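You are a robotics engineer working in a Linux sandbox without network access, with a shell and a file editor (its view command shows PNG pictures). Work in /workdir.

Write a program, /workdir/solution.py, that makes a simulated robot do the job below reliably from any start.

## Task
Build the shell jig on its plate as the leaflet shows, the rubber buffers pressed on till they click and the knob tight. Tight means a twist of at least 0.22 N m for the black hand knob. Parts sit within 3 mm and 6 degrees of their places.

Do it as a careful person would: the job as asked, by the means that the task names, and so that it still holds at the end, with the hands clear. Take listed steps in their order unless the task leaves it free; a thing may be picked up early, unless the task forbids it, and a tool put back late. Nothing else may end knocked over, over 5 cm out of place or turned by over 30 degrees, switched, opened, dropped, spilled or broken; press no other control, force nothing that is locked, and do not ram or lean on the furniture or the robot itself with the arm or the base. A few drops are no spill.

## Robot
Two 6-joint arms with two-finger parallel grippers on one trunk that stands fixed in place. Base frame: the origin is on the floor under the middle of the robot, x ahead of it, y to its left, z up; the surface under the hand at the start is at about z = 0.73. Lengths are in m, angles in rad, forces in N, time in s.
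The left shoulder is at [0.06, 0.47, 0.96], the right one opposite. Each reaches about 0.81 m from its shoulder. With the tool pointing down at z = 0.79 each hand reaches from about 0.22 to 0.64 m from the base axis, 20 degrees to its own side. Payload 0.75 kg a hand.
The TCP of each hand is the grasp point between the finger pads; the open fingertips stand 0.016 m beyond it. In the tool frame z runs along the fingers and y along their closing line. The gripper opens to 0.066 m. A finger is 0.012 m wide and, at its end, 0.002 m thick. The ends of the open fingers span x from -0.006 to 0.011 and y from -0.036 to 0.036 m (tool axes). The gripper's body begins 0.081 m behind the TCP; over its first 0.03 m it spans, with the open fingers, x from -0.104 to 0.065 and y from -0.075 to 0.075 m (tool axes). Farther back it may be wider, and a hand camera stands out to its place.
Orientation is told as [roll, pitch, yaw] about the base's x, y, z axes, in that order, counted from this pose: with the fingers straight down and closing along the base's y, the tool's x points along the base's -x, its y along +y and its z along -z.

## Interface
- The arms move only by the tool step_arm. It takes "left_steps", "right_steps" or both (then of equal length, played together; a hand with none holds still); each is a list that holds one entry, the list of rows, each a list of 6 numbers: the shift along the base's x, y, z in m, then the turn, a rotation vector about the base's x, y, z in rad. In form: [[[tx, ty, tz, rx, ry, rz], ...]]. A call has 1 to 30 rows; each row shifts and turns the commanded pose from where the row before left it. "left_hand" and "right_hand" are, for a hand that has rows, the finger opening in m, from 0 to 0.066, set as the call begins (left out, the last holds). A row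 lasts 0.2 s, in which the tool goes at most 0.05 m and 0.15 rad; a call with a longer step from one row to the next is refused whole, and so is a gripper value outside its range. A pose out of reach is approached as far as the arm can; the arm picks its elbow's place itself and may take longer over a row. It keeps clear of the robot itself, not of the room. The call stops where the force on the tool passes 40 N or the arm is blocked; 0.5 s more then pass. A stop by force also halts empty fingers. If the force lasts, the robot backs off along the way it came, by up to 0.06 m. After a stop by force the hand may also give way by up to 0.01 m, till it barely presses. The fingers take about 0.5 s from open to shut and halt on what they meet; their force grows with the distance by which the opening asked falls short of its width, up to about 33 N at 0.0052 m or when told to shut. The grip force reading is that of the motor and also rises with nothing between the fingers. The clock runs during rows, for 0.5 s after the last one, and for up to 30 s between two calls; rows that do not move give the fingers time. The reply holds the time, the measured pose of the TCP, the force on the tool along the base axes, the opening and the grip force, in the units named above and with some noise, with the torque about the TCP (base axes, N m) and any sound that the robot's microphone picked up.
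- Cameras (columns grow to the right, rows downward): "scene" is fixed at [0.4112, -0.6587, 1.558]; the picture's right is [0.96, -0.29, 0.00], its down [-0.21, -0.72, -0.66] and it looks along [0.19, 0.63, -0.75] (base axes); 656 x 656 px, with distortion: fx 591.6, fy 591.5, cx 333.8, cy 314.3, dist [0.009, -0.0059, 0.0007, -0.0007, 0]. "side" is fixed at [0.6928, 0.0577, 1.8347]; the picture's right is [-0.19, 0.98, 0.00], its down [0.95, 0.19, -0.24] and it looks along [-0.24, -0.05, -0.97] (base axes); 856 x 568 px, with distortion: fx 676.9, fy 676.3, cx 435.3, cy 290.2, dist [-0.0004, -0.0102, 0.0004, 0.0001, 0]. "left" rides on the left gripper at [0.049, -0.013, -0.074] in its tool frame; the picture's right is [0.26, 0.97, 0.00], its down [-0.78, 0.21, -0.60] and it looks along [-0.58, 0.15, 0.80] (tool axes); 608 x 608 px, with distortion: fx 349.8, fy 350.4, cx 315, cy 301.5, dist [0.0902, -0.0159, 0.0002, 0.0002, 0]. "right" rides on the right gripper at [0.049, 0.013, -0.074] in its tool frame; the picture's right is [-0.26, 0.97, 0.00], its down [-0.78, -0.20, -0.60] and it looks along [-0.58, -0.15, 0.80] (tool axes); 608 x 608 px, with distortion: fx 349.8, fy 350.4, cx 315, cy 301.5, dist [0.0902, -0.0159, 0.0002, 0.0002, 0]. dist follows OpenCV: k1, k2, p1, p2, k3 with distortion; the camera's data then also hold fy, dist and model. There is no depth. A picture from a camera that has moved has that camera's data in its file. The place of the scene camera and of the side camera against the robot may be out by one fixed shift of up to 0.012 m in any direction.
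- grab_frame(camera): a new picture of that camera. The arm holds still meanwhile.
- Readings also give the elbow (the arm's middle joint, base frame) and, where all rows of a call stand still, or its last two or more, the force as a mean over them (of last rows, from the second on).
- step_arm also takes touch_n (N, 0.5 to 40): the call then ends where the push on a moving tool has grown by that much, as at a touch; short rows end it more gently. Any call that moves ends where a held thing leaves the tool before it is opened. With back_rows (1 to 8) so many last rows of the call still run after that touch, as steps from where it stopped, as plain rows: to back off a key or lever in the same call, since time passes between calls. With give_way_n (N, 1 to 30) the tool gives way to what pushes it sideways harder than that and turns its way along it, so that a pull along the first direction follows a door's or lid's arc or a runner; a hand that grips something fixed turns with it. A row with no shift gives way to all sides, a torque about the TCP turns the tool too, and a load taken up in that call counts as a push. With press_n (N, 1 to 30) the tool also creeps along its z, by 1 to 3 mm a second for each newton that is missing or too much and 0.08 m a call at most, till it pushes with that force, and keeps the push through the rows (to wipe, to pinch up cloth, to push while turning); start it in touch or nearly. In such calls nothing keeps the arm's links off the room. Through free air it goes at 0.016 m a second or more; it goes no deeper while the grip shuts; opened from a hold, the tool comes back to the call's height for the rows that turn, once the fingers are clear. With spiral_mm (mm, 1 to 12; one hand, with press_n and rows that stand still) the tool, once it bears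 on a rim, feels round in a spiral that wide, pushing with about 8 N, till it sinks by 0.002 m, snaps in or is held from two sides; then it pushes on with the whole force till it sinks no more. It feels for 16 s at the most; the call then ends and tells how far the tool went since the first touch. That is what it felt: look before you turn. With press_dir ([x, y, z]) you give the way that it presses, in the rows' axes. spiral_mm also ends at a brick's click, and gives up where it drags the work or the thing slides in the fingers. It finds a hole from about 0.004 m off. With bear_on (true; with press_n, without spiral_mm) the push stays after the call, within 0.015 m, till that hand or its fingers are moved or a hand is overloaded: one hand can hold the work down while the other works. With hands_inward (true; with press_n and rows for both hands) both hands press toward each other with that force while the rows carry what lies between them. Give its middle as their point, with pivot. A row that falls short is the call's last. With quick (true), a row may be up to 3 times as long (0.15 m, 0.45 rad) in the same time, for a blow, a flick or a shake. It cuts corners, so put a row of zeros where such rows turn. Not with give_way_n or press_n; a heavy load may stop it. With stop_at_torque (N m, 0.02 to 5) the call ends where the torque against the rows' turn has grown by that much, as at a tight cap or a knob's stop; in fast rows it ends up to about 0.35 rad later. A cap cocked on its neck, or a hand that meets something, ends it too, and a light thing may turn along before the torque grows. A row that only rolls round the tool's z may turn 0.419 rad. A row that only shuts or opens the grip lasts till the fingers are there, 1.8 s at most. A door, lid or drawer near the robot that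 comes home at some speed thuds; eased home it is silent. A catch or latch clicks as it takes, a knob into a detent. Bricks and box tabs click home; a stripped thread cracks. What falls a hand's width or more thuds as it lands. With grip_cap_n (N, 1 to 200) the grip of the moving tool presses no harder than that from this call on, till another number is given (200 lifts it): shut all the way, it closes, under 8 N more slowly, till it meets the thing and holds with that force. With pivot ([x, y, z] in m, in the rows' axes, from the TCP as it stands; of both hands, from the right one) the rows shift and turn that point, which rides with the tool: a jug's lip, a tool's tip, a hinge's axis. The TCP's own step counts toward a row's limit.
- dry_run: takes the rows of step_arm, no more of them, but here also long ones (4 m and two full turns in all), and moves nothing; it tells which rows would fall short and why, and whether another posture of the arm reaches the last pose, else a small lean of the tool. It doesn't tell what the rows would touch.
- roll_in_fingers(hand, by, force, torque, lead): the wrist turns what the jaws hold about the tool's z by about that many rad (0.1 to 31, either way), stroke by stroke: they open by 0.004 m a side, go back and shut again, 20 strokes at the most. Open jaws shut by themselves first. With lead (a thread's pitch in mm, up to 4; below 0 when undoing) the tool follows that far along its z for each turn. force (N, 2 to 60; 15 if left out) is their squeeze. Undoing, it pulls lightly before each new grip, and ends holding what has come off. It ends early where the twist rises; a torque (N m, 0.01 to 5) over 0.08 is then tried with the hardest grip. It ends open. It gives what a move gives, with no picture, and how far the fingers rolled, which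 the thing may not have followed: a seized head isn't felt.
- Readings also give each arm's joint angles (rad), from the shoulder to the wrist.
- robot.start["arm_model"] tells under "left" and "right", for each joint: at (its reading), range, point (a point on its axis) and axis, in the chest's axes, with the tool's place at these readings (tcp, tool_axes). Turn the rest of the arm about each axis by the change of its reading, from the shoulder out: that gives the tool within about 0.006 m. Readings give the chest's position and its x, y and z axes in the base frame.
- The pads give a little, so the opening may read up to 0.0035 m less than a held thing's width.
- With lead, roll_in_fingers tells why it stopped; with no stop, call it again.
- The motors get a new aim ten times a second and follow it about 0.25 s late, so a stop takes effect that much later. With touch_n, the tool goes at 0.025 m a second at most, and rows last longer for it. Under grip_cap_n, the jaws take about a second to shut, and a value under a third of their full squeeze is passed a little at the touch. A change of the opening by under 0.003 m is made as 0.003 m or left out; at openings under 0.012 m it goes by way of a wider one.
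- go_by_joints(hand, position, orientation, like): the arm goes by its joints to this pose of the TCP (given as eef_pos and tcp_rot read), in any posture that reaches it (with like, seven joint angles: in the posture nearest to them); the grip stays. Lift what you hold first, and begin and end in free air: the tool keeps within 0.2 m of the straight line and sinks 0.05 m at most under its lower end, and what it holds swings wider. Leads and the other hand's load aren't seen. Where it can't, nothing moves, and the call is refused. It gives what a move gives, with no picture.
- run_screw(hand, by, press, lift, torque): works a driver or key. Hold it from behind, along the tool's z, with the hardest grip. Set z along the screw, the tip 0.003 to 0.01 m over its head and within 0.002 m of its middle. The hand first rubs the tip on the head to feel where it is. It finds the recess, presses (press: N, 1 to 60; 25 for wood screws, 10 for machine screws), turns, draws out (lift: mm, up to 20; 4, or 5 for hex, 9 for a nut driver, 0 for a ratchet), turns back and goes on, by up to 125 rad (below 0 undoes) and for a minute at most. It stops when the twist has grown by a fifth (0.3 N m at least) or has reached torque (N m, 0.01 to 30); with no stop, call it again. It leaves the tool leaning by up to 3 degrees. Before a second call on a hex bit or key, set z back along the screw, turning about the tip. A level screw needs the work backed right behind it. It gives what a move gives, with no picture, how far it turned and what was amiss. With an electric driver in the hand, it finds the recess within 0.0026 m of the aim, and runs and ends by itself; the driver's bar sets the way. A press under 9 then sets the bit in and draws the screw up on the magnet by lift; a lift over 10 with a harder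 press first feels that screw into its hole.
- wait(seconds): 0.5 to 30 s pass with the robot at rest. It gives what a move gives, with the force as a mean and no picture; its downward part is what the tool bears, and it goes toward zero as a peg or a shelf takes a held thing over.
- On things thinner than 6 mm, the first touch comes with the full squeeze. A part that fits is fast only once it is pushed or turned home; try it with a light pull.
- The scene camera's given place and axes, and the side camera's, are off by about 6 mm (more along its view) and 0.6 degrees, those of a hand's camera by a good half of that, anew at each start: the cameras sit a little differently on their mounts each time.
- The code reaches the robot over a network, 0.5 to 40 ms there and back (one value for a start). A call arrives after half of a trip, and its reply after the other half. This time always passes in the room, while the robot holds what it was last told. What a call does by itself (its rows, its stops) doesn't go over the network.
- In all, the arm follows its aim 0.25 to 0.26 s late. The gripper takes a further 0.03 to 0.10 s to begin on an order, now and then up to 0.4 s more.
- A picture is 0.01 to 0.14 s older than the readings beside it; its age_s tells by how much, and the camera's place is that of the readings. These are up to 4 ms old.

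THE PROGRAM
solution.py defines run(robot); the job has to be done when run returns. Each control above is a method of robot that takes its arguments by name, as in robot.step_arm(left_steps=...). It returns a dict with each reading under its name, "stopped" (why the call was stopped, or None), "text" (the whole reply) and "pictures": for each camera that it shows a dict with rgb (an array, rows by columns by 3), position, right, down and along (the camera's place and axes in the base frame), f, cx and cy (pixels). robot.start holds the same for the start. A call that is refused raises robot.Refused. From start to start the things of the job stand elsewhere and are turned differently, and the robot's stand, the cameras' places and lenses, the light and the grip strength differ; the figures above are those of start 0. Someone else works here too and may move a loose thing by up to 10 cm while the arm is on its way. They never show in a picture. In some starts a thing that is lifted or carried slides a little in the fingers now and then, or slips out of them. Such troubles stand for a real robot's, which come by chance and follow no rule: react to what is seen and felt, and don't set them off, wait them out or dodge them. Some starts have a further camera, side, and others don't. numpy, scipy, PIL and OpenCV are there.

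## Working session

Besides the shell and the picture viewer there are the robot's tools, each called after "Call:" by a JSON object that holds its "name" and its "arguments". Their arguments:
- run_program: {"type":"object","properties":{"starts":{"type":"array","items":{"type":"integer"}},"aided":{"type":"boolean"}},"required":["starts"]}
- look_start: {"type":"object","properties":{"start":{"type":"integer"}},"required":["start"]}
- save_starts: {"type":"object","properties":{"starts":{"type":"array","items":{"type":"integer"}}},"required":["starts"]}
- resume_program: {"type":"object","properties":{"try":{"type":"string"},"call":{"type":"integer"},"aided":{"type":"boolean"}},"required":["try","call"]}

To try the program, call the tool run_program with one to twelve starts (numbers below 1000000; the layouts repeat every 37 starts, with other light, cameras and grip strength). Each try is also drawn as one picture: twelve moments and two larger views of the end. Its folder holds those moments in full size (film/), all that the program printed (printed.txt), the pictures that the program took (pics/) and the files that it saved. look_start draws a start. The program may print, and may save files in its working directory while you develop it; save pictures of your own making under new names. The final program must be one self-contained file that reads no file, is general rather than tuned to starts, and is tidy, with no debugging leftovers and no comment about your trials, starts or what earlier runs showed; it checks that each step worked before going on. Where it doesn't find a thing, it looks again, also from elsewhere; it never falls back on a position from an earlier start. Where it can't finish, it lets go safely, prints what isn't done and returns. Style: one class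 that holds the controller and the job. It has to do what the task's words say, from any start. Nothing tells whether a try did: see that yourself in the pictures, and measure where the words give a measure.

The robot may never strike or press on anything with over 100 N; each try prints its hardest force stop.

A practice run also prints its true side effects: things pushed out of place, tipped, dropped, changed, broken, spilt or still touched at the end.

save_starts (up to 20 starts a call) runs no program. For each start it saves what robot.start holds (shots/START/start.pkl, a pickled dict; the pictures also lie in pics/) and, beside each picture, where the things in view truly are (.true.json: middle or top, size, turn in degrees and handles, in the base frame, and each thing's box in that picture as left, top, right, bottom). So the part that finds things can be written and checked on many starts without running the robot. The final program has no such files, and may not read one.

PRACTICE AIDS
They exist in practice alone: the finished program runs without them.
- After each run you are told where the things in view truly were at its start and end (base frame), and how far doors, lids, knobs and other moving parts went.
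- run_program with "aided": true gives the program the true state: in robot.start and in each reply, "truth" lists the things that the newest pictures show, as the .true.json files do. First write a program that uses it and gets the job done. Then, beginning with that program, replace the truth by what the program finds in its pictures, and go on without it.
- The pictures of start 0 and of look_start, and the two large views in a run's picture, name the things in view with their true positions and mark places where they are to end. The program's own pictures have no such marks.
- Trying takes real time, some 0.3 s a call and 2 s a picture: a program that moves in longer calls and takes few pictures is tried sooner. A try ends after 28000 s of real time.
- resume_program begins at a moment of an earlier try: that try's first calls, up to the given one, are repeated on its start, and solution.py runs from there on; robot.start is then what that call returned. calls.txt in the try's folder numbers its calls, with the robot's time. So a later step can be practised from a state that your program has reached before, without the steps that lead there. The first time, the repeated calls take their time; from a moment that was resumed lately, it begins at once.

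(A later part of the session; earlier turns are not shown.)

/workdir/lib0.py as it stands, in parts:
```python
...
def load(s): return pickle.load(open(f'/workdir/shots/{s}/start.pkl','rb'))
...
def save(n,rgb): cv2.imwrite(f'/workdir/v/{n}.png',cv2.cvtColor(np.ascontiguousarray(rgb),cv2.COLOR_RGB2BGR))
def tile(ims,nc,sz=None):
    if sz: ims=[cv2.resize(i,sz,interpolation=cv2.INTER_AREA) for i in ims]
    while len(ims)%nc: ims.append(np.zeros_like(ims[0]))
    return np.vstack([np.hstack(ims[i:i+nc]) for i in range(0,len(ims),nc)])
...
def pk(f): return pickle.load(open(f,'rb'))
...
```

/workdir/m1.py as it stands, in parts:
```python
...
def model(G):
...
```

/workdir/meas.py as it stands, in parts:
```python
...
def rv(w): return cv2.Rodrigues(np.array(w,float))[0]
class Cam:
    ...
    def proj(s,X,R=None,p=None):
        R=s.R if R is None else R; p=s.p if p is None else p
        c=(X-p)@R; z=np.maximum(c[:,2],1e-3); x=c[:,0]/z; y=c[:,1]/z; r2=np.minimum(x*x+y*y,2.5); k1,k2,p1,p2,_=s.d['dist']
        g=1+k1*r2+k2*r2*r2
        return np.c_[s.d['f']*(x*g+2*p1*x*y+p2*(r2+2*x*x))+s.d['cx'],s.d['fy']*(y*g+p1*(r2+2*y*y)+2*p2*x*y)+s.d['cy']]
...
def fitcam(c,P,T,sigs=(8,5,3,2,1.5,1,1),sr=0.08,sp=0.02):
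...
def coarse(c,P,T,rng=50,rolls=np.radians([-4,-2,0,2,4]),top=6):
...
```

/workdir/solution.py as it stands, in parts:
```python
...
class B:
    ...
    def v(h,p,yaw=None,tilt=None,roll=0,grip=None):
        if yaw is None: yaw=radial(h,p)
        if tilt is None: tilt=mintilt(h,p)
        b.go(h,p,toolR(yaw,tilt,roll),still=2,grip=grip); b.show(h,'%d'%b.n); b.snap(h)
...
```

Call:
{"name": "run_program", "arguments": {"starts": [6]}}

```text
start 6: the program ran to its end; ended at 165 s after 172 calls; force stops 0; side effects: none; picture: runs/007_start6/film.png
truly, at the start (base frame, m): long rib middle [0.51, 0.418, 0.812], turned 0.0 degrees; long rib middle [0.51, 0.375, 0.812], turned 0.0 degrees; low cross rib middle [0.51, 0.332, 0.8], turned 0.0 degrees; tall cross rib middle [0.51, 0.289, 0.809], turned 0.0 degrees; low cross rib middle [0.51, 0.246, 0.8], turned 0.0 degrees; stop post middle [0.35, -0.166, 0.762], turned -108.0 degrees; heel pin middle [0.627, -0.369, 0.761], turned -58.0 degrees; brass sleeve middle [0.373, 0.034, 0.751], turned 18.0 degrees; clamp strap middle [0.482, -0.349, 0.748], turned -155.0 degrees; rubber buffer middle [0.362, -0.104, 0.75], turned 44.0 degrees; rubber buffer middle [0.344, -0.304, 0.75], turned -160.0 degrees; rubber buffer middle [0.559, -0.374, 0.75], turned -30.0 degrees; rubber buffer middle [0.386, -0.225, 0.75], turned 58.0 degrees; rubber buffer middle [0.386, -0.37, 0.75], turned 172.0 degrees; rubber buffer middle [0.441, -0.225, 0.75], turned 58.0 degrees; black hand knob middle [0.49, -0.271, 0.754], turned -91.0 degrees
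truly, at the end (base frame, m): long rib middle [0.51, 0.418, 0.812], turned 0.0 degrees; long rib middle [0.51, 0.375, 0.812], turned 0.0 degrees; low cross rib middle [0.51, 0.332, 0.8], turned 0.0 degrees; tall cross rib middle [0.51, 0.289, 0.809], turned 0.0 degrees; low cross rib middle [0.51, 0.246, 0.8], turned 0.0 degrees; stop post middle [0.35, -0.166, 0.762], turned -108.0 degrees; heel pin middle [0.627, -0.369, 0.761], turned -58.0 degrees; brass sleeve middle [0.373, 0.034, 0.751], turned 18.0 degrees; clamp strap middle [0.482, -0.349, 0.748], turned -155.0 degrees; rubber buffer middle [0.362, -0.104, 0.75], turned 44.0 degrees; rubber buffer middle [0.344, -0.304, 0.75], turned -160.0 degrees; rubber buffer middle [0.559, -0.374, 0.75], turned -30.0 degrees; rubber buffer middle [0.386, -0.225, 0.75], turned 58.0 degrees; rubber buffer middle [0.386, -0.37, 0.75], turned 172.0 degrees; rubber buffer middle [0.441, -0.225, 0.75], turned 58.0 degrees; black hand knob middle [0.49, -0.271, 0.754], turned -91.0 degrees
54 t 125.9 [0.3094, -0.2011, 0.953] err [ 5.7  3.2 -0.1] [0.3 0.9 0.2] F [7.5, 8.1, -1.8] M [0.29, -0.16, 0.02] 0.066 0.0 
55 t 128.1 [0.4178, 0.0066, 0.9362] err [ 3.  -1.  -2.6] [0.1 0.1 0.3] F [-12.9, -18.2, -3.7] M [0.19, -0.28, 0.02] 0.066 0.2 
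56 t 130.5 [0.4217, -0.0814, 0.8863] err [  1.7  -1.4 -13.7] [-0.8  1.7  0.4] F [13.5, 14.6, -1.2] M [-0.26, 0.26, 0.0] 0.066 0.0 
57 t 132.4 [0.4202, -0.0818, 0.8997] err [ 0.2 -1.8 -0.3] [ 0.2  0.6 -0. ] F [-10.8, -11.3, -1.1] M [0.21, -0.25, 0.0] 0.066 0.2 
58 t 134.3 [0.4196, -0.0817, 0.888] err [ -0.4  -1.7 -12. ] [-0.8  1.7 -0. ] F [11.8, 13.9, -1.4] M [-0.24, 0.21, 0.01] 0.066 0.0 
59 t 136.1 [0.4202, -0.0812, 0.8999] err [ 0.2 -1.2 -0.1] [0.3 0.7 0.3] F [-10.6, -11.5, -0.7] M [0.28, -0.15, 0.0] 0.066 0.1 
60 t 138.0 [0.4216, -0.0819, 0.8998] err [ 1.6 -1.9 -0.2] [ 0.2  0.8 -0. ] F [-10.2, -11.1, -0.5] M [0.22, -0.08, 0.0] 0.066 0.0 
61 t 140.0 [0.4205, -0.0793, 0.8998] err [ 0.5  0.7 -0.2] [ 0.2  0.9 -0.2] F [-10.6, -10.6, -0.6] M [0.15, -0.26, 0.0] 0.066 0.1 
62 t 142.0 [0.4213, -0.0801, 0.899] err [ 1.3 -0.1 -1. ] [ 0.3  0.8 -0.1] F [-10.7, -11.0, -1.4] M [0.3, -0.12, -0.05] 0.066 0.1 
63 t 143.9 [0.4216, -0.0803, 0.8873] err [  1.6  -0.3 -12.7] [-1.   1.7 -0.1] F [13.3, 14.5, -1.7] M [-0.3, 0.17, 0.01] 0.066 0.1 
64 t 145.3 [0.4213, -0.0805, 0.8866] err [  1.3  -0.5 -13.4] [-1.   1.7 -0.1] F [12.7, 13.4, -1.6] M [-0.28, 0.15, 0.01] 0.0499 0.1 
65 t 146.6 [0.4212, -0.0806, 0.8871] err [  1.2  -0.6 -12.9] [-0.9  1.6 -0.1] F [13.0, 13.9, -1.2] M [-0.27, 0.13, 0.03] 0.035 0.0 
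66 t 148.0 [0.4211, -0.0806, 0.8875] err [  1.1  -0.6 -12.5] [-0.8  1.5 -0.1] F [7.3, 9.1, -3.3] M [-0.14, 0.07, 0.02] 0.0201 0.1 
67 t 149.3 [0.4213, -0.0804, 0.8878] err [  1.3  -0.4 -12.2] [-0.7  1.5 -0.1] F [9.6, 10.2, -2.5] M [-0.25, 0.19, 0.02] 0.0 25.4 
time 173.123939037323
68 t 154.9 [0.3583, 0.4975, 0.9938] err [-1.7 -2.5  3.8] [-1.3  1.   0.3] F [-8.8, -0.9, -2.1] M [-0.1, 0.29, 0.04] 0.066 0.1 
69 t 156.5 [0.4184, 0.5089, 0.9526] err [-1.6 -1.1  2.6] [-1.2  1.2 -0. ] F [-9.8, -0.6, -1.9] M [0.08, 0.09, -0.03] 0.066 0.0 
70 t 158.4 [0.4977, 0.5007, 0.9341] err [-2.3  0.7  4.1] [-0.7  1.8  0.6] F [-12.4, -0.3, -1.9] M [0.06, -0.19, 0.0] 0.066 0.1 
71 t 159.8 [0.5164, 0.4986, 0.8825] err [-3.6 -1.4  2.5] [-0.9  2.2  0.1] F [-11.8, -1.3, 0.7] M [0.07, 0.29, -0.06] 0.066 0.2 
72 t 161.1 [0.4786, 0.4978, 0.8447] err [-1.4 -2.2 -5.3] [-1.   3.  -0.4] F [12.8, 1.3, -3.1] M [0.05, 0.28, -0.13] 0.066 0.0 
time 187.05099654197693
```

```bash
cd /workdir; cat > kin.py <<'E'
from meas import *
J6=[0,1,3,4,5,6]
class Kin:
    def __init__(s,m):
        s.at=np.array(m['at'])[J6]; s.pt=np.array(m['point'])[J6]+[0,0,0.96]; a=np.array(m['axis'])[J6]; s.ax=a/np.linalg.norm(a,axis=1)[:,None]
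        s.tcp=np.array(m['tcp'])+[0,0,0.96]; u,_,vt=np.linalg.svd(np.array(m['tool_axes']).T); s.R=u@vt
    def fk(s,q):
        R=np.eye(3);t=np.zeros(3);A=[];P=[]
        for a,p,d in zip(s.ax,s.pt,q-s.at):
            A.append(R@a);P.append(R@p+t); Ri=rv(a*d); t=t+R@(p-Ri@p); R=R@Ri
        return R@s.R,R@s.tcp+t,np.array(A),np.array(P)
    def ik(s,R,p,q):
        q=q.copy()
        for i in range(30):
            Rq,pq,A,P=s.fk(q); J=np.vstack([A.T*0.2,np.cross(A,pq-P).T]); e=np.r_[Rot.from_matrix(R@Rq.T).as_rotvec()*0.2,p-pq]
            if abs(e).max()<1e-6: break
            q+=np.linalg.solve(J.T@J+1e-6*np.eye(6),J.T@e)
        return q
R0=np.diag([-1.,1,-1])
def rpy2R(r): return Rot.from_euler('xyz',r).as_matrix()@R0
E
cat > a1.py <<'E'
from kin import *
np.set_printoptions(linewidth=200,suppress=True)
log=pk('runs/007_start6/log.pkl'); am=load(6)['arm_model']
for h in('right',):
    k=Kin(am[h]); prev=None
    for hh,(pc,Rc_),r in log:
        if hh!=h: continue
        q=np.array(r[h+'_joint angles'])[J6]; R,p,A,P=k.fk(q)
        qc=k.ik(Rc_,pc,q)
        if prev is not None: print(q.round(2),'dq',(qc-prev).round(2),'e',((q-qc)*1000).round(0),'fk',((p-r[h+'_eef_pos'])*1000).round(1))
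        prev=qc
E
python3 a1.py
```

```text
[0.9  0.39 1.23 0.01 1.52 0.3 ] dq [ 0.7   0.76 -0.85  0.    0.09  0.1 ] e [-2. -8. 11. 10. -2. -0.] fk [0.1 0.3 0.3]
[ 0.48 -0.05  2.15  0.69  0.84 -1.39] dq [-0.42 -0.46  0.95  0.69 -0.72 -1.7 ] e [ -8.  13. -18.  -2.  36.   5.] fk [-0.   0.3  0.1]
[ 0.84  0.41  1.44 -0.03  0.78  0.1 ] dq [ 0.36  0.47 -0.75 -0.75 -0.02  1.53] e [ -8.  -3.   9.  27.  -0. -31.] fk [-0.3  0.2  0.2]
[ 0.73  0.48  1.28  0.04  1.39 -0.98] dq [-0.11  0.05 -0.12  0.07  0.58 -1.11] e [ -5.  12. -22.  23.  33.  -7.] fk [-0.3  0.2 -0.5]
[0.93 0.89 0.84 0.   1.14 0.26] dq [ 0.2   0.44 -0.49 -0.03 -0.21  1.25] e [ -7. -10.  25.  19.  -8. -16.] fk [ 0.6 -0.1  0.5]
[ 0.98  0.52  1.38 -0.03  0.92 -0.25] dq [ 0.05 -0.41  0.58 -0.04 -0.24 -0.5 ] e [-12.  30. -10.  28.  11. -26.] fk [ 0.3 -0.3 -0.3]
[ 0.75  0.1   1.93  0.28  0.81 -0.45] dq [-0.23 -0.4   0.54  0.31 -0.11 -0.21] e [-13.  11.  -4.  25.  20. -24.] fk [-0.1  0.3  0.2]
[ 1.08  0.63  1.35 -0.73  0.96  1.48] dq [ 0.31  0.55 -0.62 -0.97  0.19  1.9 ] e [ -1. -16.  32.  -7. -16.   6.] fk [-0.   0.1  0.2]
[ 0.94  0.71  0.93 -0.13  1.17  0.73] dq [-0.14  0.07 -0.4   0.59  0.2  -0.74] e [-1. -8. 19.  5. -9. -3.] fk [ 0.4 -0.5  0.2]
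[ 0.54  0.42  1.44  0.49  0.98 -1.33] dq [-0.38 -0.34  0.55  0.61 -0.22 -2.06] e [ -8.  37. -21.  10.  30.  -1.] fk [ 0.2 -0.1  0.2]
[ 1.1   0.71  1.16 -0.36  1.08  1.33] dq [ 0.55  0.33 -0.31 -0.83  0.13  2.66] e [ 0.  3.  3. -4. -3. -3.] fk [-0.1  0.2 -0.1]
[ 0.78  0.62  1.1   0.01  1.44 -0.89] dq [-0.31 -0.1  -0.03  0.35  0.34 -2.22] e [ -5.  14. -22.  20.  22.  -6.] fk [ 0.3 -0.   0. ]
[ 0.74  0.91  0.83  0.09  1.33 -0.82] dq [-0.05  0.29 -0.28  0.09 -0.11  0.07] e [ -5.  11. -16.  15.  26.  -8.] fk [ 0.2 -0.  -0. ]
[ 0.77  0.67  1.24  0.11  1.17 -0.46] dq [ 0.04 -0.26  0.41  0.01 -0.16  0.37] e [ -8.  32. -17.  18.  17. -16.] fk [-0.1  0.7  0.5]
[ 0.48  0.6   1.08  0.45  1.24 -1.18] dq [-0.29 -0.07 -0.14  0.36  0.05 -0.75] e [ -5.  32. -34.   3.  32.  16.] fk [ 0.2 -0.  -0.1]
[ 0.62 -0.2   2.31  0.72  0.57 -0.9 ] dq [ 0.14 -0.79  1.21  0.26 -0.66  0.32] e [-10.  17. -17.  17.  27. -27.] fk [-0.2  0.7  0. ]
[ 0.86  0.29  1.61 -0.1   1.03  0.56] dq [ 0.23  0.51 -0.71 -0.81  0.48  1.45] e [-5.  1. -6.  9.  5. -8.] fk [ 0.2 -0.1 -0.1]
[ 0.8   0.96  0.74  0.01  1.42 -0.12] dq [-0.06  0.67 -0.88  0.1   0.38 -0.69] e [-4.  6. -9. 14.  6. -5.] fk [ 0.2 -0.1  0.3]
[ 0.53  0.47  1.5   0.32  0.9  -0.56] dq [-0.27 -0.52  0.78  0.31 -0.53 -0.44] e [ -3.  37. -24.  10.  16.   0.] fk [ 0.5 -0.2  0.4]
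[ 0.95  0.65  1.22 -0.29  0.98  0.42] dq [ 0.41  0.21 -0.31 -0.62  0.1   1.  ] e [ -1.  -3.   3.  17.  -2. -14.] fk [0.5 0.1 0.4]
[ 0.67  0.54  1.53  0.61  0.65 -1.08] dq [-0.27 -0.15  0.33  0.9  -0.37 -1.51] e [ -6.  36. -28.   9.  32.  -1.] fk [ 0.  -0.2 -0.2]
[ 0.87 -0.05  2.02 -0.1   0.94  0.06] dq [ 0.21 -0.58  0.49 -0.72  0.31  1.17] e [-16.  24. -28.  24.  10. -31.] fk [ 0.1  0.1 -0.3]
[ 0.94  0.81  0.73 -0.05  1.41  0.51] dq [ 0.07  0.88 -1.32  0.07  0.48  0.43] e [ -6.   7.  -2.   3.  -4. -11.] fk [-0.2  0.  -0.5]
[ 0.79  0.7   1.1   0.01  1.28 -0.04] dq [-0.15 -0.15  0.38  0.06 -0.15 -0.55] e [ -8.  36. -20.  11.  15.  -8.] fk [ 0.2 -0.1  0.6]
[ 0.82  0.64  1.19  0.01  1.24 -0.02] dq [ 0.03 -0.05  0.09 -0.   -0.04  0.03] e [ -8.  37. -20.  14.  14. -18.] fk [-0.2  0.5  0.1]
[0.85 0.59 1.28 0.01 1.2  0.01] dq [ 0.03 -0.05  0.08 -0.   -0.04  0.03] e [ -9.  33. -13.  15.   8. -20.] fk [-0.  -0.1 -0.4]
[ 0.82  0.61  1.22  0.01  1.23 -0.01] dq [-0.03  0.05 -0.08  0.    0.04 -0.03] e [-6. -1.  3. 12.  4. -9.] fk [-0.4  0.  -0.1]
[0.84 0.66 1.12 0.01 1.27 0.01] dq [ 0.03  0.06 -0.1  -0.    0.04  0.03] e [ -8.  -2.   7.  15.   1. -17.] fk [ 0.1 -0.4 -0.4]
[ 0.82  0.63  1.2   0.01  1.23 -0.01] dq [-0.03 -0.06  0.1   0.   -0.04 -0.03] e [-5. 27. -9. 12. 11. -9.] fk [-0.1  0.3  0.4]
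[ 0.79  0.58  1.28  0.01  1.2  -0.04] dq [-0.03 -0.05  0.09  0.   -0.04 -0.03] e [ -6.  30. -20.  11.  18.  -9.] fk [-0.1  0.   0.6]
[ 0.82  0.61  1.21  0.01  1.23 -0.02] dq [ 0.03  0.05 -0.09 -0.    0.04  0.03] e [ -6.  -0.  -1.  14.   6. -16.] fk [-0.2  0.1  0.4]
[ 0.82  0.61  1.21  0.03  1.23 -0.12] dq [-0.    0.   -0.    0.01  0.   -0.11] e [-4.  4. -5. 15. 10. -9.] fk [-0.2  0.1 -0.2]
[ 0.82  0.61  1.2   0.01  1.23 -0.01] dq [ 0.   -0.    0.   -0.01 -0.    0.11] e [ -8.   6.  -9.  12.  11. -11.] fk [-0.   0.5 -0.3]
[0.82 0.62 1.19 0.   1.24 0.09] dq [ 0.    0.   -0.   -0.01  0.    0.11] e [ -9.  11. -17.  14.  15. -15.] fk [ 0.  -0.5 -0.4]
[ 0.82  0.62  1.19  0.01  1.24 -0.01] dq [-0.   -0.    0.    0.01 -0.   -0.11] e [ -5.  11. -20.  14.  18.  -6.] fk [0.5 0.1 0.3]
[ 0.79  0.6   1.28  0.09  1.12 -0.06] dq [-0.03 -0.05  0.09  0.08 -0.12 -0.05] e [ -4.  37. -25.   7.  16.  -4.] fk [ 0.4 -0.2  0.2]
[ 0.82  0.62  1.2   0.02  1.23 -0.01] dq [ 0.03  0.05 -0.09 -0.08  0.12  0.05] e [ -8.   9. -11.  16.   9. -11.] fk [ 0.3 -0.3 -0.4]
[ 0.84  0.67  1.1  -0.05  1.35  0.03] dq [ 0.03  0.06 -0.1  -0.07  0.12  0.04] e [ -6.   4.  -6.  18.   2. -10.] fk [-0.4  0.7  0.5]
[ 0.82  0.65  1.18  0.01  1.24 -0.01] dq [-0.03 -0.06  0.1   0.07 -0.12 -0.04] e [ -6.  39. -29.  12.  21.  -8.] fk [0.1 0.5 0.6]
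[ 0.82  0.64  1.19  0.01  1.24 -0.01] dq [-0.  0. -0.  0.  0. -0.] e [ -6.  37. -23.  12.  16.  -8.] fk [0.  0.4 0.7]
[ 0.82  0.64  1.19  0.01  1.24 -0.01] dq [-0.  0. -0.  0.  0. -0.] e [ -6.  35. -20.  12.  14.  -8.] fk [-0.1  0.2  0.3]
[ 0.82  0.64  1.19  0.01  1.24 -0.01] dq [0. 0. 0. 0. 0. 0.] e [ -6.  35. -20.  12.  14.  -8.] fk [ 0.   0.2 -0.1]
[ 0.82  0.64  1.19  0.01  1.24 -0.01] dq [-0.  0. -0.  0.  0. -0.] e [ -6.  34. -20.  12.  13.  -8.] fk [0.  0.2 0.2]
[0.9  0.43 1.21 0.01 1.52 0.3 ] dq [ 0.08 -0.21  0.01  0.    0.3   0.31] e [ -5.  36. -10.   9.  -0.  -8.] fk [-0.3  0.1  0.2]
[ 0.22 -0.35  2.05  0.01  1.44  0.22] dq [-0.7  -0.76  0.85 -0.   -0.09 -0.1 ] e [ 11.  19. -30.  10.  11.  10.] fk [ 0.3 -0.2  0.2]
```

```bash
cd /workdir; cat > a2.py <<'E'
from kin import *
from m2 import *
import m1
np.set_printoptions(linewidth=200,suppress=True)
G=pk('G.pkl'); P,T=model(G)
C=[Cam(pk(f'runs/007_start6/p{i:03d}.pkl')) for i in range(73)]
corr={}
for i,c in enumerate(C):
    h=c.d['cam']; best=None
    if h in corr:
        Ri=c.R0@corr[h][0]; pi=c.p0+c.R0@corr[h][1]; c.R=Ri;c.p=pi
        cand=[Ri]+coarse(c,P[::3],T[::3],rng=20,rolls=[-0.025,0,0.025],top=3)
    else: pi=c.p0; cand=coarse(c,P[::3],T[::3],rng=50,rolls=np.arange(-0.12,0.121,0.03),top=8)
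    for R in cand:
        c.R=R;c.p=pi; s=fitcam(c,P,T,sigs=(7,4,2.5,1.5))
        if best is None or s>best[0]: best=(s,c.R,c.p)
    s,c.R,c.p=best
    if s>250: corr[h]=(c.R0.T@c.R,c.R0.T@(c.p-c.p0))
    Rt=rpy2R(c.d['read'][h+'_tcp_rot'])
    print(i,h[0],round(s),'tool',np.degrees(Rt.T@Rot.from_matrix(c.R@c.R0.T).as_rotvec()).round(1),(Rt.T@(c.p-c.p0)*1000).round(0),end=' | ' if i%2==0 else '\n')
pickle.dump([(c.R,c.p) for c in C],open('cams7.pkl','wb'))
E
time python3 a2.py
```

```text
0 l 490 tool [-0.3 -2.1 -0.9] [ 7. -7. -6.] | 1 l 529 tool [-0.6 -1.7 -1.2] [  6.  -5. -11.]
2 l 393 tool [ 1.9 -0.6 -0.6] [ 10.  -2. -12.] | 3 l 313 tool [ 0.2 -1.7 -1. ] [ 6. -4. -8.]
4 l 527 tool [-0.6 -1.7 -0.8] [ 5. -5. -8.] | 5 l 525 tool [-0.5 -1.8 -1.3] [  4.  -9. -10.]
6 l 403 tool [-0.1 -2.2 -0.9] [ 7. -3. -6.] | 7 l 304 tool [ 1.3 -1.  -0.9] [ 10.  -8. -11.]
8 l 496 tool [-0.  -1.9 -1.3] [  7. -11.  -9.] | 9 l 475 tool [-1.3 -1.3 -1.2] [ 3. -5. -9.]
10 l 244 tool [-0.3 -2.3 -0.9] [ 7. -5. -5.] | 11 l 454 tool [ 1.5 -1.1 -1. ] [  8.  -8. -13.]
12 l 208 tool [ 0.7 -2.1 -0.5] [ 8. -5. -5.] | 13 l 331 tool [ 0.8 -1.3 -0.7] [ 7. -5. -9.]
14 l 391 tool [-0.6 -2.2 -0.8] [ 7. -7. -5.] | 15 l 444 tool [-0.8 -1.6 -1.1] [ 6. -5. -9.]
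16 l 418 tool [-0.6 -2.  -1. ] [ 6. -4. -9.] | 17 l 464 tool [-0.9 -1.6 -1. ] [ 3. -6. -8.]
18 l 392 tool [ 1.4 -0.6 -0.9] [ 11.  -6. -12.] | 19 l 413 tool [ 1.3 -0.7 -1.2] [ 11.  -9. -12.]
20 l 505 tool [ 0.7 -1.7 -1.1] [  8. -10. -11.] | 21 l 420 tool [-1.3 -1.5 -1.1] [ 4. -6. -8.]
22 l 382 tool [ 0.6 -1.6 -0.7] [  7.  -6. -10.] | 23 l 390 tool [ 0.6 -1.6 -0.8] [  7.  -5. -10.]
24 l 385 tool [ 0.7 -1.6 -0.8] [  7.  -5. -10.] | 25 l 380 tool [ 0.6 -1.7 -0.7] [  7.  -6. -10.]
26 l 380 tool [ 0.6 -1.6 -0.7] [  7.  -6. -10.] | 27 l 383 tool [ 0.6 -1.6 -0.8] [  7.  -6. -10.]
28 l 378 tool [ 0.6 -1.6 -0.7] [  7.  -6. -10.] | 29 l 383 tool [ 0.7 -1.6 -0.8] [  7.  -5. -10.]
30 l 350 tool [ 0.7 -1.6 -0.8] [  7.  -5. -10.] | 31 l 287 tool [ 0.6 -1.6 -0.8] [  6.  -6. -10.]
32 l 271 tool [ 0.6 -1.6 -0.8] [  7.  -6. -10.] | 33 l 266 tool [ 0.5 -1.4 -1. ] [  6.  -6. -11.]
34 r 499 tool [-1.3  1.  -1.3] [1. 0. 1.] | 35 r 295 tool [ 0.   1.3 -1.5] [-2. -3.  4.]
36 r 476 tool [-1.2  1.3 -1.1] [ 2. -4.  0.] | 37 r 241 tool [ 0.7  1.4 -1.2] [-2.  0.  3.]
38 r 332 tool [-0.   1.7 -1.3] [-1. -0.  1.] | 39 r 491 tool [-0.3  1.5 -1.5] [ 1. -2.  1.]
40 r 379 tool [ 1.3 -0.2 -1.3] [-2.  3.  4.] | 41 r 299 tool [ 1.4  1.1 -1. ] [-5.  3.  3.]
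42 r 410 tool [-1.8  1.1 -0.9] [ 1. -4.  3.] | 43 r 325 tool [ 1.2 -0.2 -1.3] [-1.  2.  4.]
44 r 448 tool [-1.1  1.5 -1. ] [ 1. -4. -0.] | 45 r 310 tool [-1.   1.6 -1. ] [ 0. -3.  2.]
46 r 421 tool [-0.4  1.8 -1.2] [-0. -2.  0.] | 47 r 364 tool [-1.7  1.1 -0.9] [ 1. -5.  5.]
48 r 550 tool [-0.9  1.2 -1.4] [1. 1. 1.] | 49 r 352 tool [ 0.9  1.3 -1.3] [-3. -1. -0.]
50 r 283 tool [ 0.2  1.7 -1. ] [-2. -2.  2.] | 51 r 362 tool [-0.7  1.7 -1.3] [-1. -3.  3.]
52 r 242 tool [ 0.8  1.4 -1.2] [-3. -0.  2.] | 53 r 322 tool [-1.2  1.5 -1.1] [-1. -0.  3.]
54 r 507 tool [ 0.3  1.1 -1.6] [ 1. -4.  3.] | 55 r 361 tool [ 1.2  1.2 -0.9] [-4.  2.  2.]
56 r 457 tool [ 0.3  1.9 -1.1] [-2. -1. -0.] | 57 r 473 tool [ 0.3  1.9 -1.1] [-2. -2. -0.]
58 r 459 tool [ 0.3  1.8 -1.1] [-2. -1. -0.] | 59 r 475 tool [ 0.3  1.8 -1.1] [-3. -2. -0.]
60 r 470 tool [ 0.2  1.9 -1.1] [-3. -2. -0.] | 61 r 468 tool [ 0.3  1.9 -1.1] [-3. -1. -1.]
62 r 469 tool [ 0.2  1.9 -1.1] [-3. -1. -0.] | 63 r 457 tool [ 0.3  1.9 -1.1] [-2. -1. -0.]
64 r 428 tool [ 0.2  1.8 -1.1] [-2. -2. -0.] | 65 r 387 tool [ 0.3  1.8 -1.1] [-2. -2. -0.]
66 r 340 tool [ 0.3  1.8 -1.1] [-2. -1. -0.] | 67 r 272 tool [ 0.4  2.1 -1.1] [-3. -1. -0.]
68 l 82 tool [ 2.9 -2.6 -0.1] [-4.  0. -7.] | 69 l 140 tool [ 2.5 -2.6  1.7] [  3.  -2. -14.]
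70 l 534 tool [-2.  -0.7 -1. ] [ 7. -5. -2.] | 71 l 524 tool [-1.4 -0.3 -0.8] [13. -0. -3.]
72 l 332 tool [ 3.6 -0.8 -0.3] [ 8. -8. 35.] | 
real	0m37.903s
user	0m35.374s
sys	0m2.585s
```

```bash
cd /workdir; cat > a3.py <<'E'
from kin import *
np.set_printoptions(linewidth=200,suppress=True)
def data(run,cams,start,idx,h):
    k=Kin(load(start)['arm_model'][h]); out=[]
    for i in idx:
        d=pk(f'runs/{run}/p{i:03d}.pkl')
        if d['cam']!=h: continue
        R,p=cams[i]; q=np.array(d['read'][h+'_joint angles'])[J6]; Rt,pt,A,P=k.fk(q)
        w=Rot.from_matrix(R@Rc(d).T).as_rotvec(); out.append(dict(w=w,d=p-d['position'],A=A,P=P,Rt=Rt,pt=pt,c=np.array(d['position']),q=q,i=i))
    return out
def tw(a,P,c): return np.r_[a,np.cross(a,c-P)]
def feats(o,use):
    A,P,Rt,c=o['A'],o['P'],o['Rt'],o['c']; F={}
    g=np.array([0,0,-9.81]); hand=o['pt']+Rt@[-0.025,0,-0.11]
    M=[((P[1]+P[2])/2,0.8,2),((P[2]+P[4])/2,0.75,3),(hand,0.75,6)]
    tau=[sum(m*np.cross(x-P[j],g)@A[j] for x,m,n in M if j<n) for j in range(6)]
    if 'off' in use:
        for j in range(5): F['q%d'%j]=(tw(A[j],P[j],c),0.05)
    for j in range(3):
        F['mr%d'%j]=(tw(Rt[:,j],c,c),0.05); F['mt%d'%j]=(np.r_[0,0,0,Rt[:,j]],0.01)
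    if 'bt' in use:
        for j in range(3): F['bt%d'%j]=(np.r_[0,0,0,np.eye(3)[j]],0.005)
    if 'br' in use:
        for j in range(2): F['br%d'%j]=(tw(np.eye(3)[j],P[1],c),0.02)
    if 'c' in use:
        for j in range(1,6): F['c%d'%j]=(tw(A[j],P[j],c)*tau[j],0.05)
    if 'bl' in use:
        for j in range(3,6): F['bl%d'%j]=(tw(A[j],P[j],c)*np.tanh(tau[j]/0.03),0.02)
    if 'len' in use:
        F['l1']=(np.r_[0,0,0,(P[2]-P[1])/0.3],0.003); F['l2']=(np.r_[0,0,0,(P[4]-P[2])/0.3],0.003)
    if 'gain' in use:
        for j in range(6): F['g%d'%j]=(tw(A[j],P[j],c)*o['q'][j],0.02)
    if 'sin' in use:
        for j in range(6): F['s%d'%j]=(tw(A[j],P[j],c)*np.sin(o['q'][j]),0.02);F['k%d'%j]=(tw(A[j],P[j],c)*np.cos(o['q'][j]),0.02)
    if 'tool' in use:
        for j in range(3): F['tr%d'%j]=(tw(Rt[:,j],o['pt']-0.1*Rt[:,2],c)*(np.cross(hand-P[4],g)@Rt[:,j]),0.05)
    return F
def fit(D,use,show=False):
    W=np.r_[[1/0.002]*3,[1/0.001]*3]; X=[];y=[]
    for o in D:
        F=feats(o,use); X.append(np.array([v[0] for v in F.values()]).T*W[:,None]); y.append(np.r_[o['w'],o['d']]*W)
    X=np.vstack(X);y=np.concatenate(y); L=np.diag([1/v[1] for v in F.values()])
    x=np.linalg.lstsq(np.vstack([X,L]),np.r_[y,np.zeros(len(L))],rcond=None)[0]; r=(y-X@x).reshape(-1,6)/W
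    sd=np.sqrt(np.diag(np.linalg.inv(X.T@X+L@L)))
    print(use,'rms deg',np.degrees(r[:,:3].std(0)).round(2),'mm',(r[:,3:].std(0)*1000).round(2))
    if show: print('   ',' '.join('%s=%.1f(%.1f)'%(k,v*1000,s*1000) for k,v,s in zip(F,x,sd)))
    return r
if __name__=='__main__':
    cams=pk('cams7.pkl')
    for h in('left','right'):
        D=data('007_start6',cams,6,list(range(0,24))+list(range(34,58)),h); print(h)
        fit(D,['off','bt'],1); fit(D,['off','bt','c'],1); fit(D,['off','bt','c','bl'],1); fit(D,['off','bt','c','br','len'],1); fit(D,['off','bt','c','gain'],1); fit(D,['off','bt','c','sin']); fit(D,['off','bt','c','tool'],1)
E
python3 a3.py
```

```text
left
['off', 'bt'] rms deg [0.16 0.22 0.2 ] mm [1.29 1.53 1.83]
    q0=-7.3(1.7) q1=6.4(3.1) q2=-0.1(3.7) q3=9.6(0.7) q4=-34.9(2.1) mr0=-0.9(0.8) mt0=7.5(0.5) mr1=-3.5(0.8) mt1=-1.2(0.5) mr2=-5.5(1.7) mt2=-8.6(1.1) bt0=-8.7(1.0) bt1=-1.6(1.0) bt2=4.0(1.4)
['off', 'bt', 'c'] rms deg [0.15 0.2  0.2 ] mm [1.28 1.5  1.84]
    q0=-7.0(1.7) q1=2.9(6.0) q2=8.5(14.4) q3=9.6(0.7) q4=-29.8(2.6) mr0=-1.0(0.8) mt0=7.5(0.5) mr1=-2.6(1.8) mt1=-1.3(0.5) mr2=-5.8(1.7) mt2=-9.5(1.2) bt0=-8.3(1.0) bt1=-1.7(1.1) bt2=2.4(1.7) c1=0.3(0.5) c2=-2.5(3.9) c3=-1.5(5.7) c4=-16.0(4.5) c5=14.3(29.6)
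['off', 'bt', 'c', 'bl'] rms deg [0.15 0.2  0.2 ] mm [1.28 1.5  1.84]
    q0=-7.0(1.7) q1=2.9(6.0) q2=8.4(14.4) q3=9.6(0.7) q4=-25.7(18.7) mr0=-1.0(0.8) mt0=7.5(0.5) mr1=-2.3(1.9) mt1=-1.3(0.5) mr2=-5.7(1.7) mt2=-9.5(1.2) bt0=-8.4(1.0) bt1=-1.8(1.1) bt2=2.3(1.7) c1=0.3(0.5) c2=-2.5(3.9) c3=0.6(6.9) c4=-16.1(4.5) c5=12.5(49.2) bl3=-0.5(1.0) bl4=-3.9(18.6) bl5=0.3(2.2)
['off', 'bt', 'c', 'br', 'len'] rms deg [0.15 0.2  0.2 ] mm [1.08 1.46 1.75]
    q0=-7.9(1.9) q1=8.0(7.9) q2=-0.7(14.8) q3=6.6(1.9) q4=-28.6(2.8) mr0=-1.7(1.0) mt0=7.5(0.6) mr1=-2.1(1.9) mt1=-1.2(0.5) mr2=-5.3(1.8) mt2=-7.4(1.4) bt0=-11.1(1.5) bt1=0.1(1.7) bt2=1.5(2.0) br0=-4.2(4.4) br1=1.2(3.7) c1=-0.4(0.5) c2=0.8(4.1) c3=-1.4(6.8) c4=-20.1(4.8) c5=15.1(29.6) l1=3.4(1.2) l2=1.0(1.4)
['off', 'bt', 'c', 'gain'] rms deg [0.15 0.2  0.18] mm [1.16 1.5  1.65]
    q0=-3.5(3.5) q1=-23.4(15.1) q2=-48.1(24.0) q3=9.5(0.8) q4=-31.3(8.7) mr0=-0.7(0.8) mt0=7.7(0.6) mr1=-0.6(2.8) mt1=-1.2(0.5) mr2=-5.2(1.7) mt2=-8.8(1.4) bt0=-10.3(1.2) bt1=0.1(1.1) bt2=2.6(1.9) c1=6.0(2.9) c2=1.6(5.9) c3=-7.9(13.7) c4=-19.3(11.9) c5=42.5(32.4) g0=-4.7(3.7) g1=-10.4(12.4) g2=19.0(4.4) g3=-5.4(6.2) g4=8.7(5.2) g5=-3.1(1.2)
['off', 'bt', 'c', 'sin'] rms deg [0.15 0.19 0.18] mm [1.12 1.55 1.58]
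['off', 'bt', 'c', 'tool'] rms deg [0.15 0.19 0.19] mm [1.29 1.5  1.84]
    q0=-6.9(1.7) q1=4.2(6.5) q2=6.2(14.4) q3=9.7(0.7) q4=-30.0(5.1) mr0=-0.9(0.8) mt0=7.5(0.6) mr1=0.6(2.2) mt1=-1.3(0.5) mr2=-5.9(1.7) mt2=-9.8(1.3) bt0=-8.5(1.0) bt1=-1.5(1.1) bt2=2.0(2.7) c1=0.2(0.5) c2=-2.4(4.0) c3=-3.4(9.9) c4=-12.3(9.5) c5=7.7(41.9) tr0=20.7(10.9) tr1=-5.8(7.4) tr2=10.3(34.3)
right
['off', 'bt'] rms deg [0.13 0.19 0.15] mm [1.24 1.23 1.17]
    q0=3.4(1.5) q1=1.9(2.1) q2=5.9(2.5) q3=-10.5(0.7) q4=19.6(1.3) mr0=-3.1(0.8) mt0=2.1(0.5) mr1=1.0(0.7) mt1=1.8(0.5) mr2=-12.8(1.4) mt2=0.1(0.9) bt0=7.9(0.9) bt1=3.6(0.8) bt2=1.6(1.1)
['off', 'bt', 'c'] rms deg [0.12 0.15 0.15] mm [1.18 1.04 1.16]
    q0=6.1(1.6) q1=-18.2(3.9) q2=28.2(14.1) q3=-10.9(0.7) q4=18.8(1.9) mr0=-2.8(0.8) mt0=2.5(0.5) mr1=-0.1(1.6) mt1=2.0(0.5) mr2=-9.8(1.5) mt2=0.5(0.9) bt0=10.3(0.9) bt1=4.2(0.8) bt2=1.4(1.3) c1=1.8(0.3) c2=-3.9(4.1) c3=4.2(4.0) c4=-0.1(5.7) c5=-27.2(26.3)
['off', 'bt', 'c', 'bl'] rms deg [0.12 0.15 0.15] mm [1.17 1.04 1.16]
    q0=6.2(1.6) q1=-18.4(3.9) q2=28.1(14.1) q3=-10.9(0.7) q4=19.8(17.4) mr0=-2.8(0.8) mt0=2.5(0.5) mr1=0.2(1.6) mt1=2.0(0.5) mr2=-9.6(1.6) mt2=0.5(0.9) bt0=10.4(1.0) bt1=4.1(0.8) bt2=1.3(1.3) c1=1.8(0.3) c2=-3.9(4.1) c3=5.3(4.5) c4=-0.5(5.9) c5=-6.4(49.6) bl3=-0.5(0.9) bl4=-0.9(17.6) bl5=-1.1(2.0)
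['off', 'bt', 'c', 'br', 'len'] rms deg [0.12 0.13 0.14] mm [0.9  0.67 1.08]
    q0=2.6(1.7) q1=-5.7(6.7) q2=-4.8(15.3) q3=-16.8(1.7) q4=19.1(2.2) mr0=-1.6(0.9) mt0=1.8(0.5) mr1=1.6(1.6) mt1=0.9(0.5) mr2=-12.2(1.6) mt2=4.4(1.2) bt0=1.9(1.7) bt1=-0.0(1.4) bt2=4.7(1.6) br0=12.0(4.3) br1=-1.1(4.4) c1=1.5(0.4) c2=5.4(4.5) c3=6.2(5.5) c4=-7.6(6.1) c5=-29.4(26.3) l1=2.7(0.8) l2=5.4(1.3)
['off', 'bt', 'c', 'gain'] rms deg [0.1  0.13 0.15] mm [0.91 0.73 1.24]
    q0=-1.6(3.3) q1=-34.5(8.5) q2=3.0(20.7) q3=-10.9(0.7) q4=17.0(4.8) mr0=-2.4(0.8) mt0=2.0(0.6) mr1=1.7(2.1) mt1=1.8(0.5) mr2=-7.9(1.6) mt2=2.8(1.1) bt0=10.0(1.0) bt1=3.0(0.9) bt2=2.9(1.4) c1=4.6(1.7) c2=-0.1(5.2) c3=-13.0(9.1) c4=-7.9(8.4) c5=-38.6(29.1) g0=11.3(3.5) g1=-6.9(7.6) g2=7.7(3.0) g3=-6.9(3.8) g4=4.4(3.5) g5=3.3(1.2)
['off', 'bt', 'c', 'sin'] rms deg [0.1  0.13 0.14] mm [0.94 0.74 1.23]
['off', 'bt', 'c', 'tool'] rms deg [0.11 0.15 0.15] mm [1.21 1.04 1.16]
    q0=5.9(1.6) q1=-20.6(4.5) q2=27.8(14.2) q3=-10.9(0.7) q4=22.0(3.4) mr0=-3.0(0.8) mt0=2.7(0.5) mr1=-0.1(1.7) mt1=1.9(0.5) mr2=-9.9(1.5) mt2=0.2(1.0) bt0=10.2(1.0) bt1=4.2(0.8) bt2=-0.3(2.0) c1=2.0(0.4) c2=-4.6(4.2) c3=-3.8(8.2) c4=-5.9(7.9) c5=-10.6(41.3) tr0=7.7(8.6) tr1=6.1(5.7) tr2=-13.7(33.2)
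```

```bash
cd /workdir; cat >> meas.py <<'E'
def orthoP(c,org,ex,ey,w,h,res,grid=0.01):
    """rectified view: pixel (u,v) -> org+ex*(u*res)+ey*(h-v*res)"""
    us=np.arange(0,w,res); vs=np.arange(h,0,-res); U,V=np.meshgrid(us,vs)
    P=np.array(org)+U.reshape(-1,1)*np.array(ex)+V.reshape(-1,1)*np.array(ey)
    uv=c.proj(P).reshape(len(vs),len(us),2).astype(np.float32)
    im=cv2.remap(c.rgb,uv[...,0],uv[...,1],cv2.INTER_CUBIC); o=im.copy()
    for k,u in enumerate(np.arange(0,w,grid)):
        cv2.line(o,(int(round(u/res)),0),(int(round(u/res)),len(vs)),(0,0,255) if k%5 else (255,0,0),1)
    for k,v in enumerate(np.arange(0,h,grid)):
        cv2.line(o,(0,int(round((h-v)/res))),(len(us),int(round((h-v)/res))),(0,0,255) if k%5 else (255,0,0),1)
    return cv2.addWeighted(im,0.7,o,0.3,0)
E
cat > a4.py <<'E'
from kin import *
import a3
c2=pk('cams2.pkl'); c7=pk('cams7.pkl')
ims=[]
for i in (8,12):
    c=Cam(pk(f'runs/006_start0/p{i:03d}.pkl')); c.R,c.p=c2[i]
    ims.append(orthoP(c,[0.51-0.15,0.240,0.742],[1,0,0],[0,0,1],0.3,0.16,0.0003125))
D=a3.data('007_start6',c7,6,range(24),'left')
W=np.r_[[1/0.002]*3,[1/0.001]*3];X=[];y=[]
for o in D:
    F=a3.feats(o,['off','bt']); X.append(np.array([v[0] for v in F.values()]).T*W[:,None]); y.append(np.r_[o['w'],o['d']]*W)
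L=np.diag([1/v[1] for v in F.values()]); x=np.linalg.lstsq(np.vstack(X+[L]),np.r_[np.concatenate(y),np.zeros(len(L))],rcond=None)[0]
for o in a3.data('007_start6',c7,6,[71,72],'left'):
    c=Cam(pk(f'runs/007_start6/p{o["i"]:03d}.pkl')); e=np.array([v[0] for v in a3.feats(o,['off','bt']).values()]).T@x
    c.R=rv(e[:3])@c.R0; c.p=c.p0+e[3:]
    ims.append(orthoP(c,[0.51-0.15,0.424,0.742],[1,0,0],[0,0,1],0.3,0.16,0.0003125))
save('a',tile(ims,2))
E
python3 a4.py
```

```text
(no output)
```

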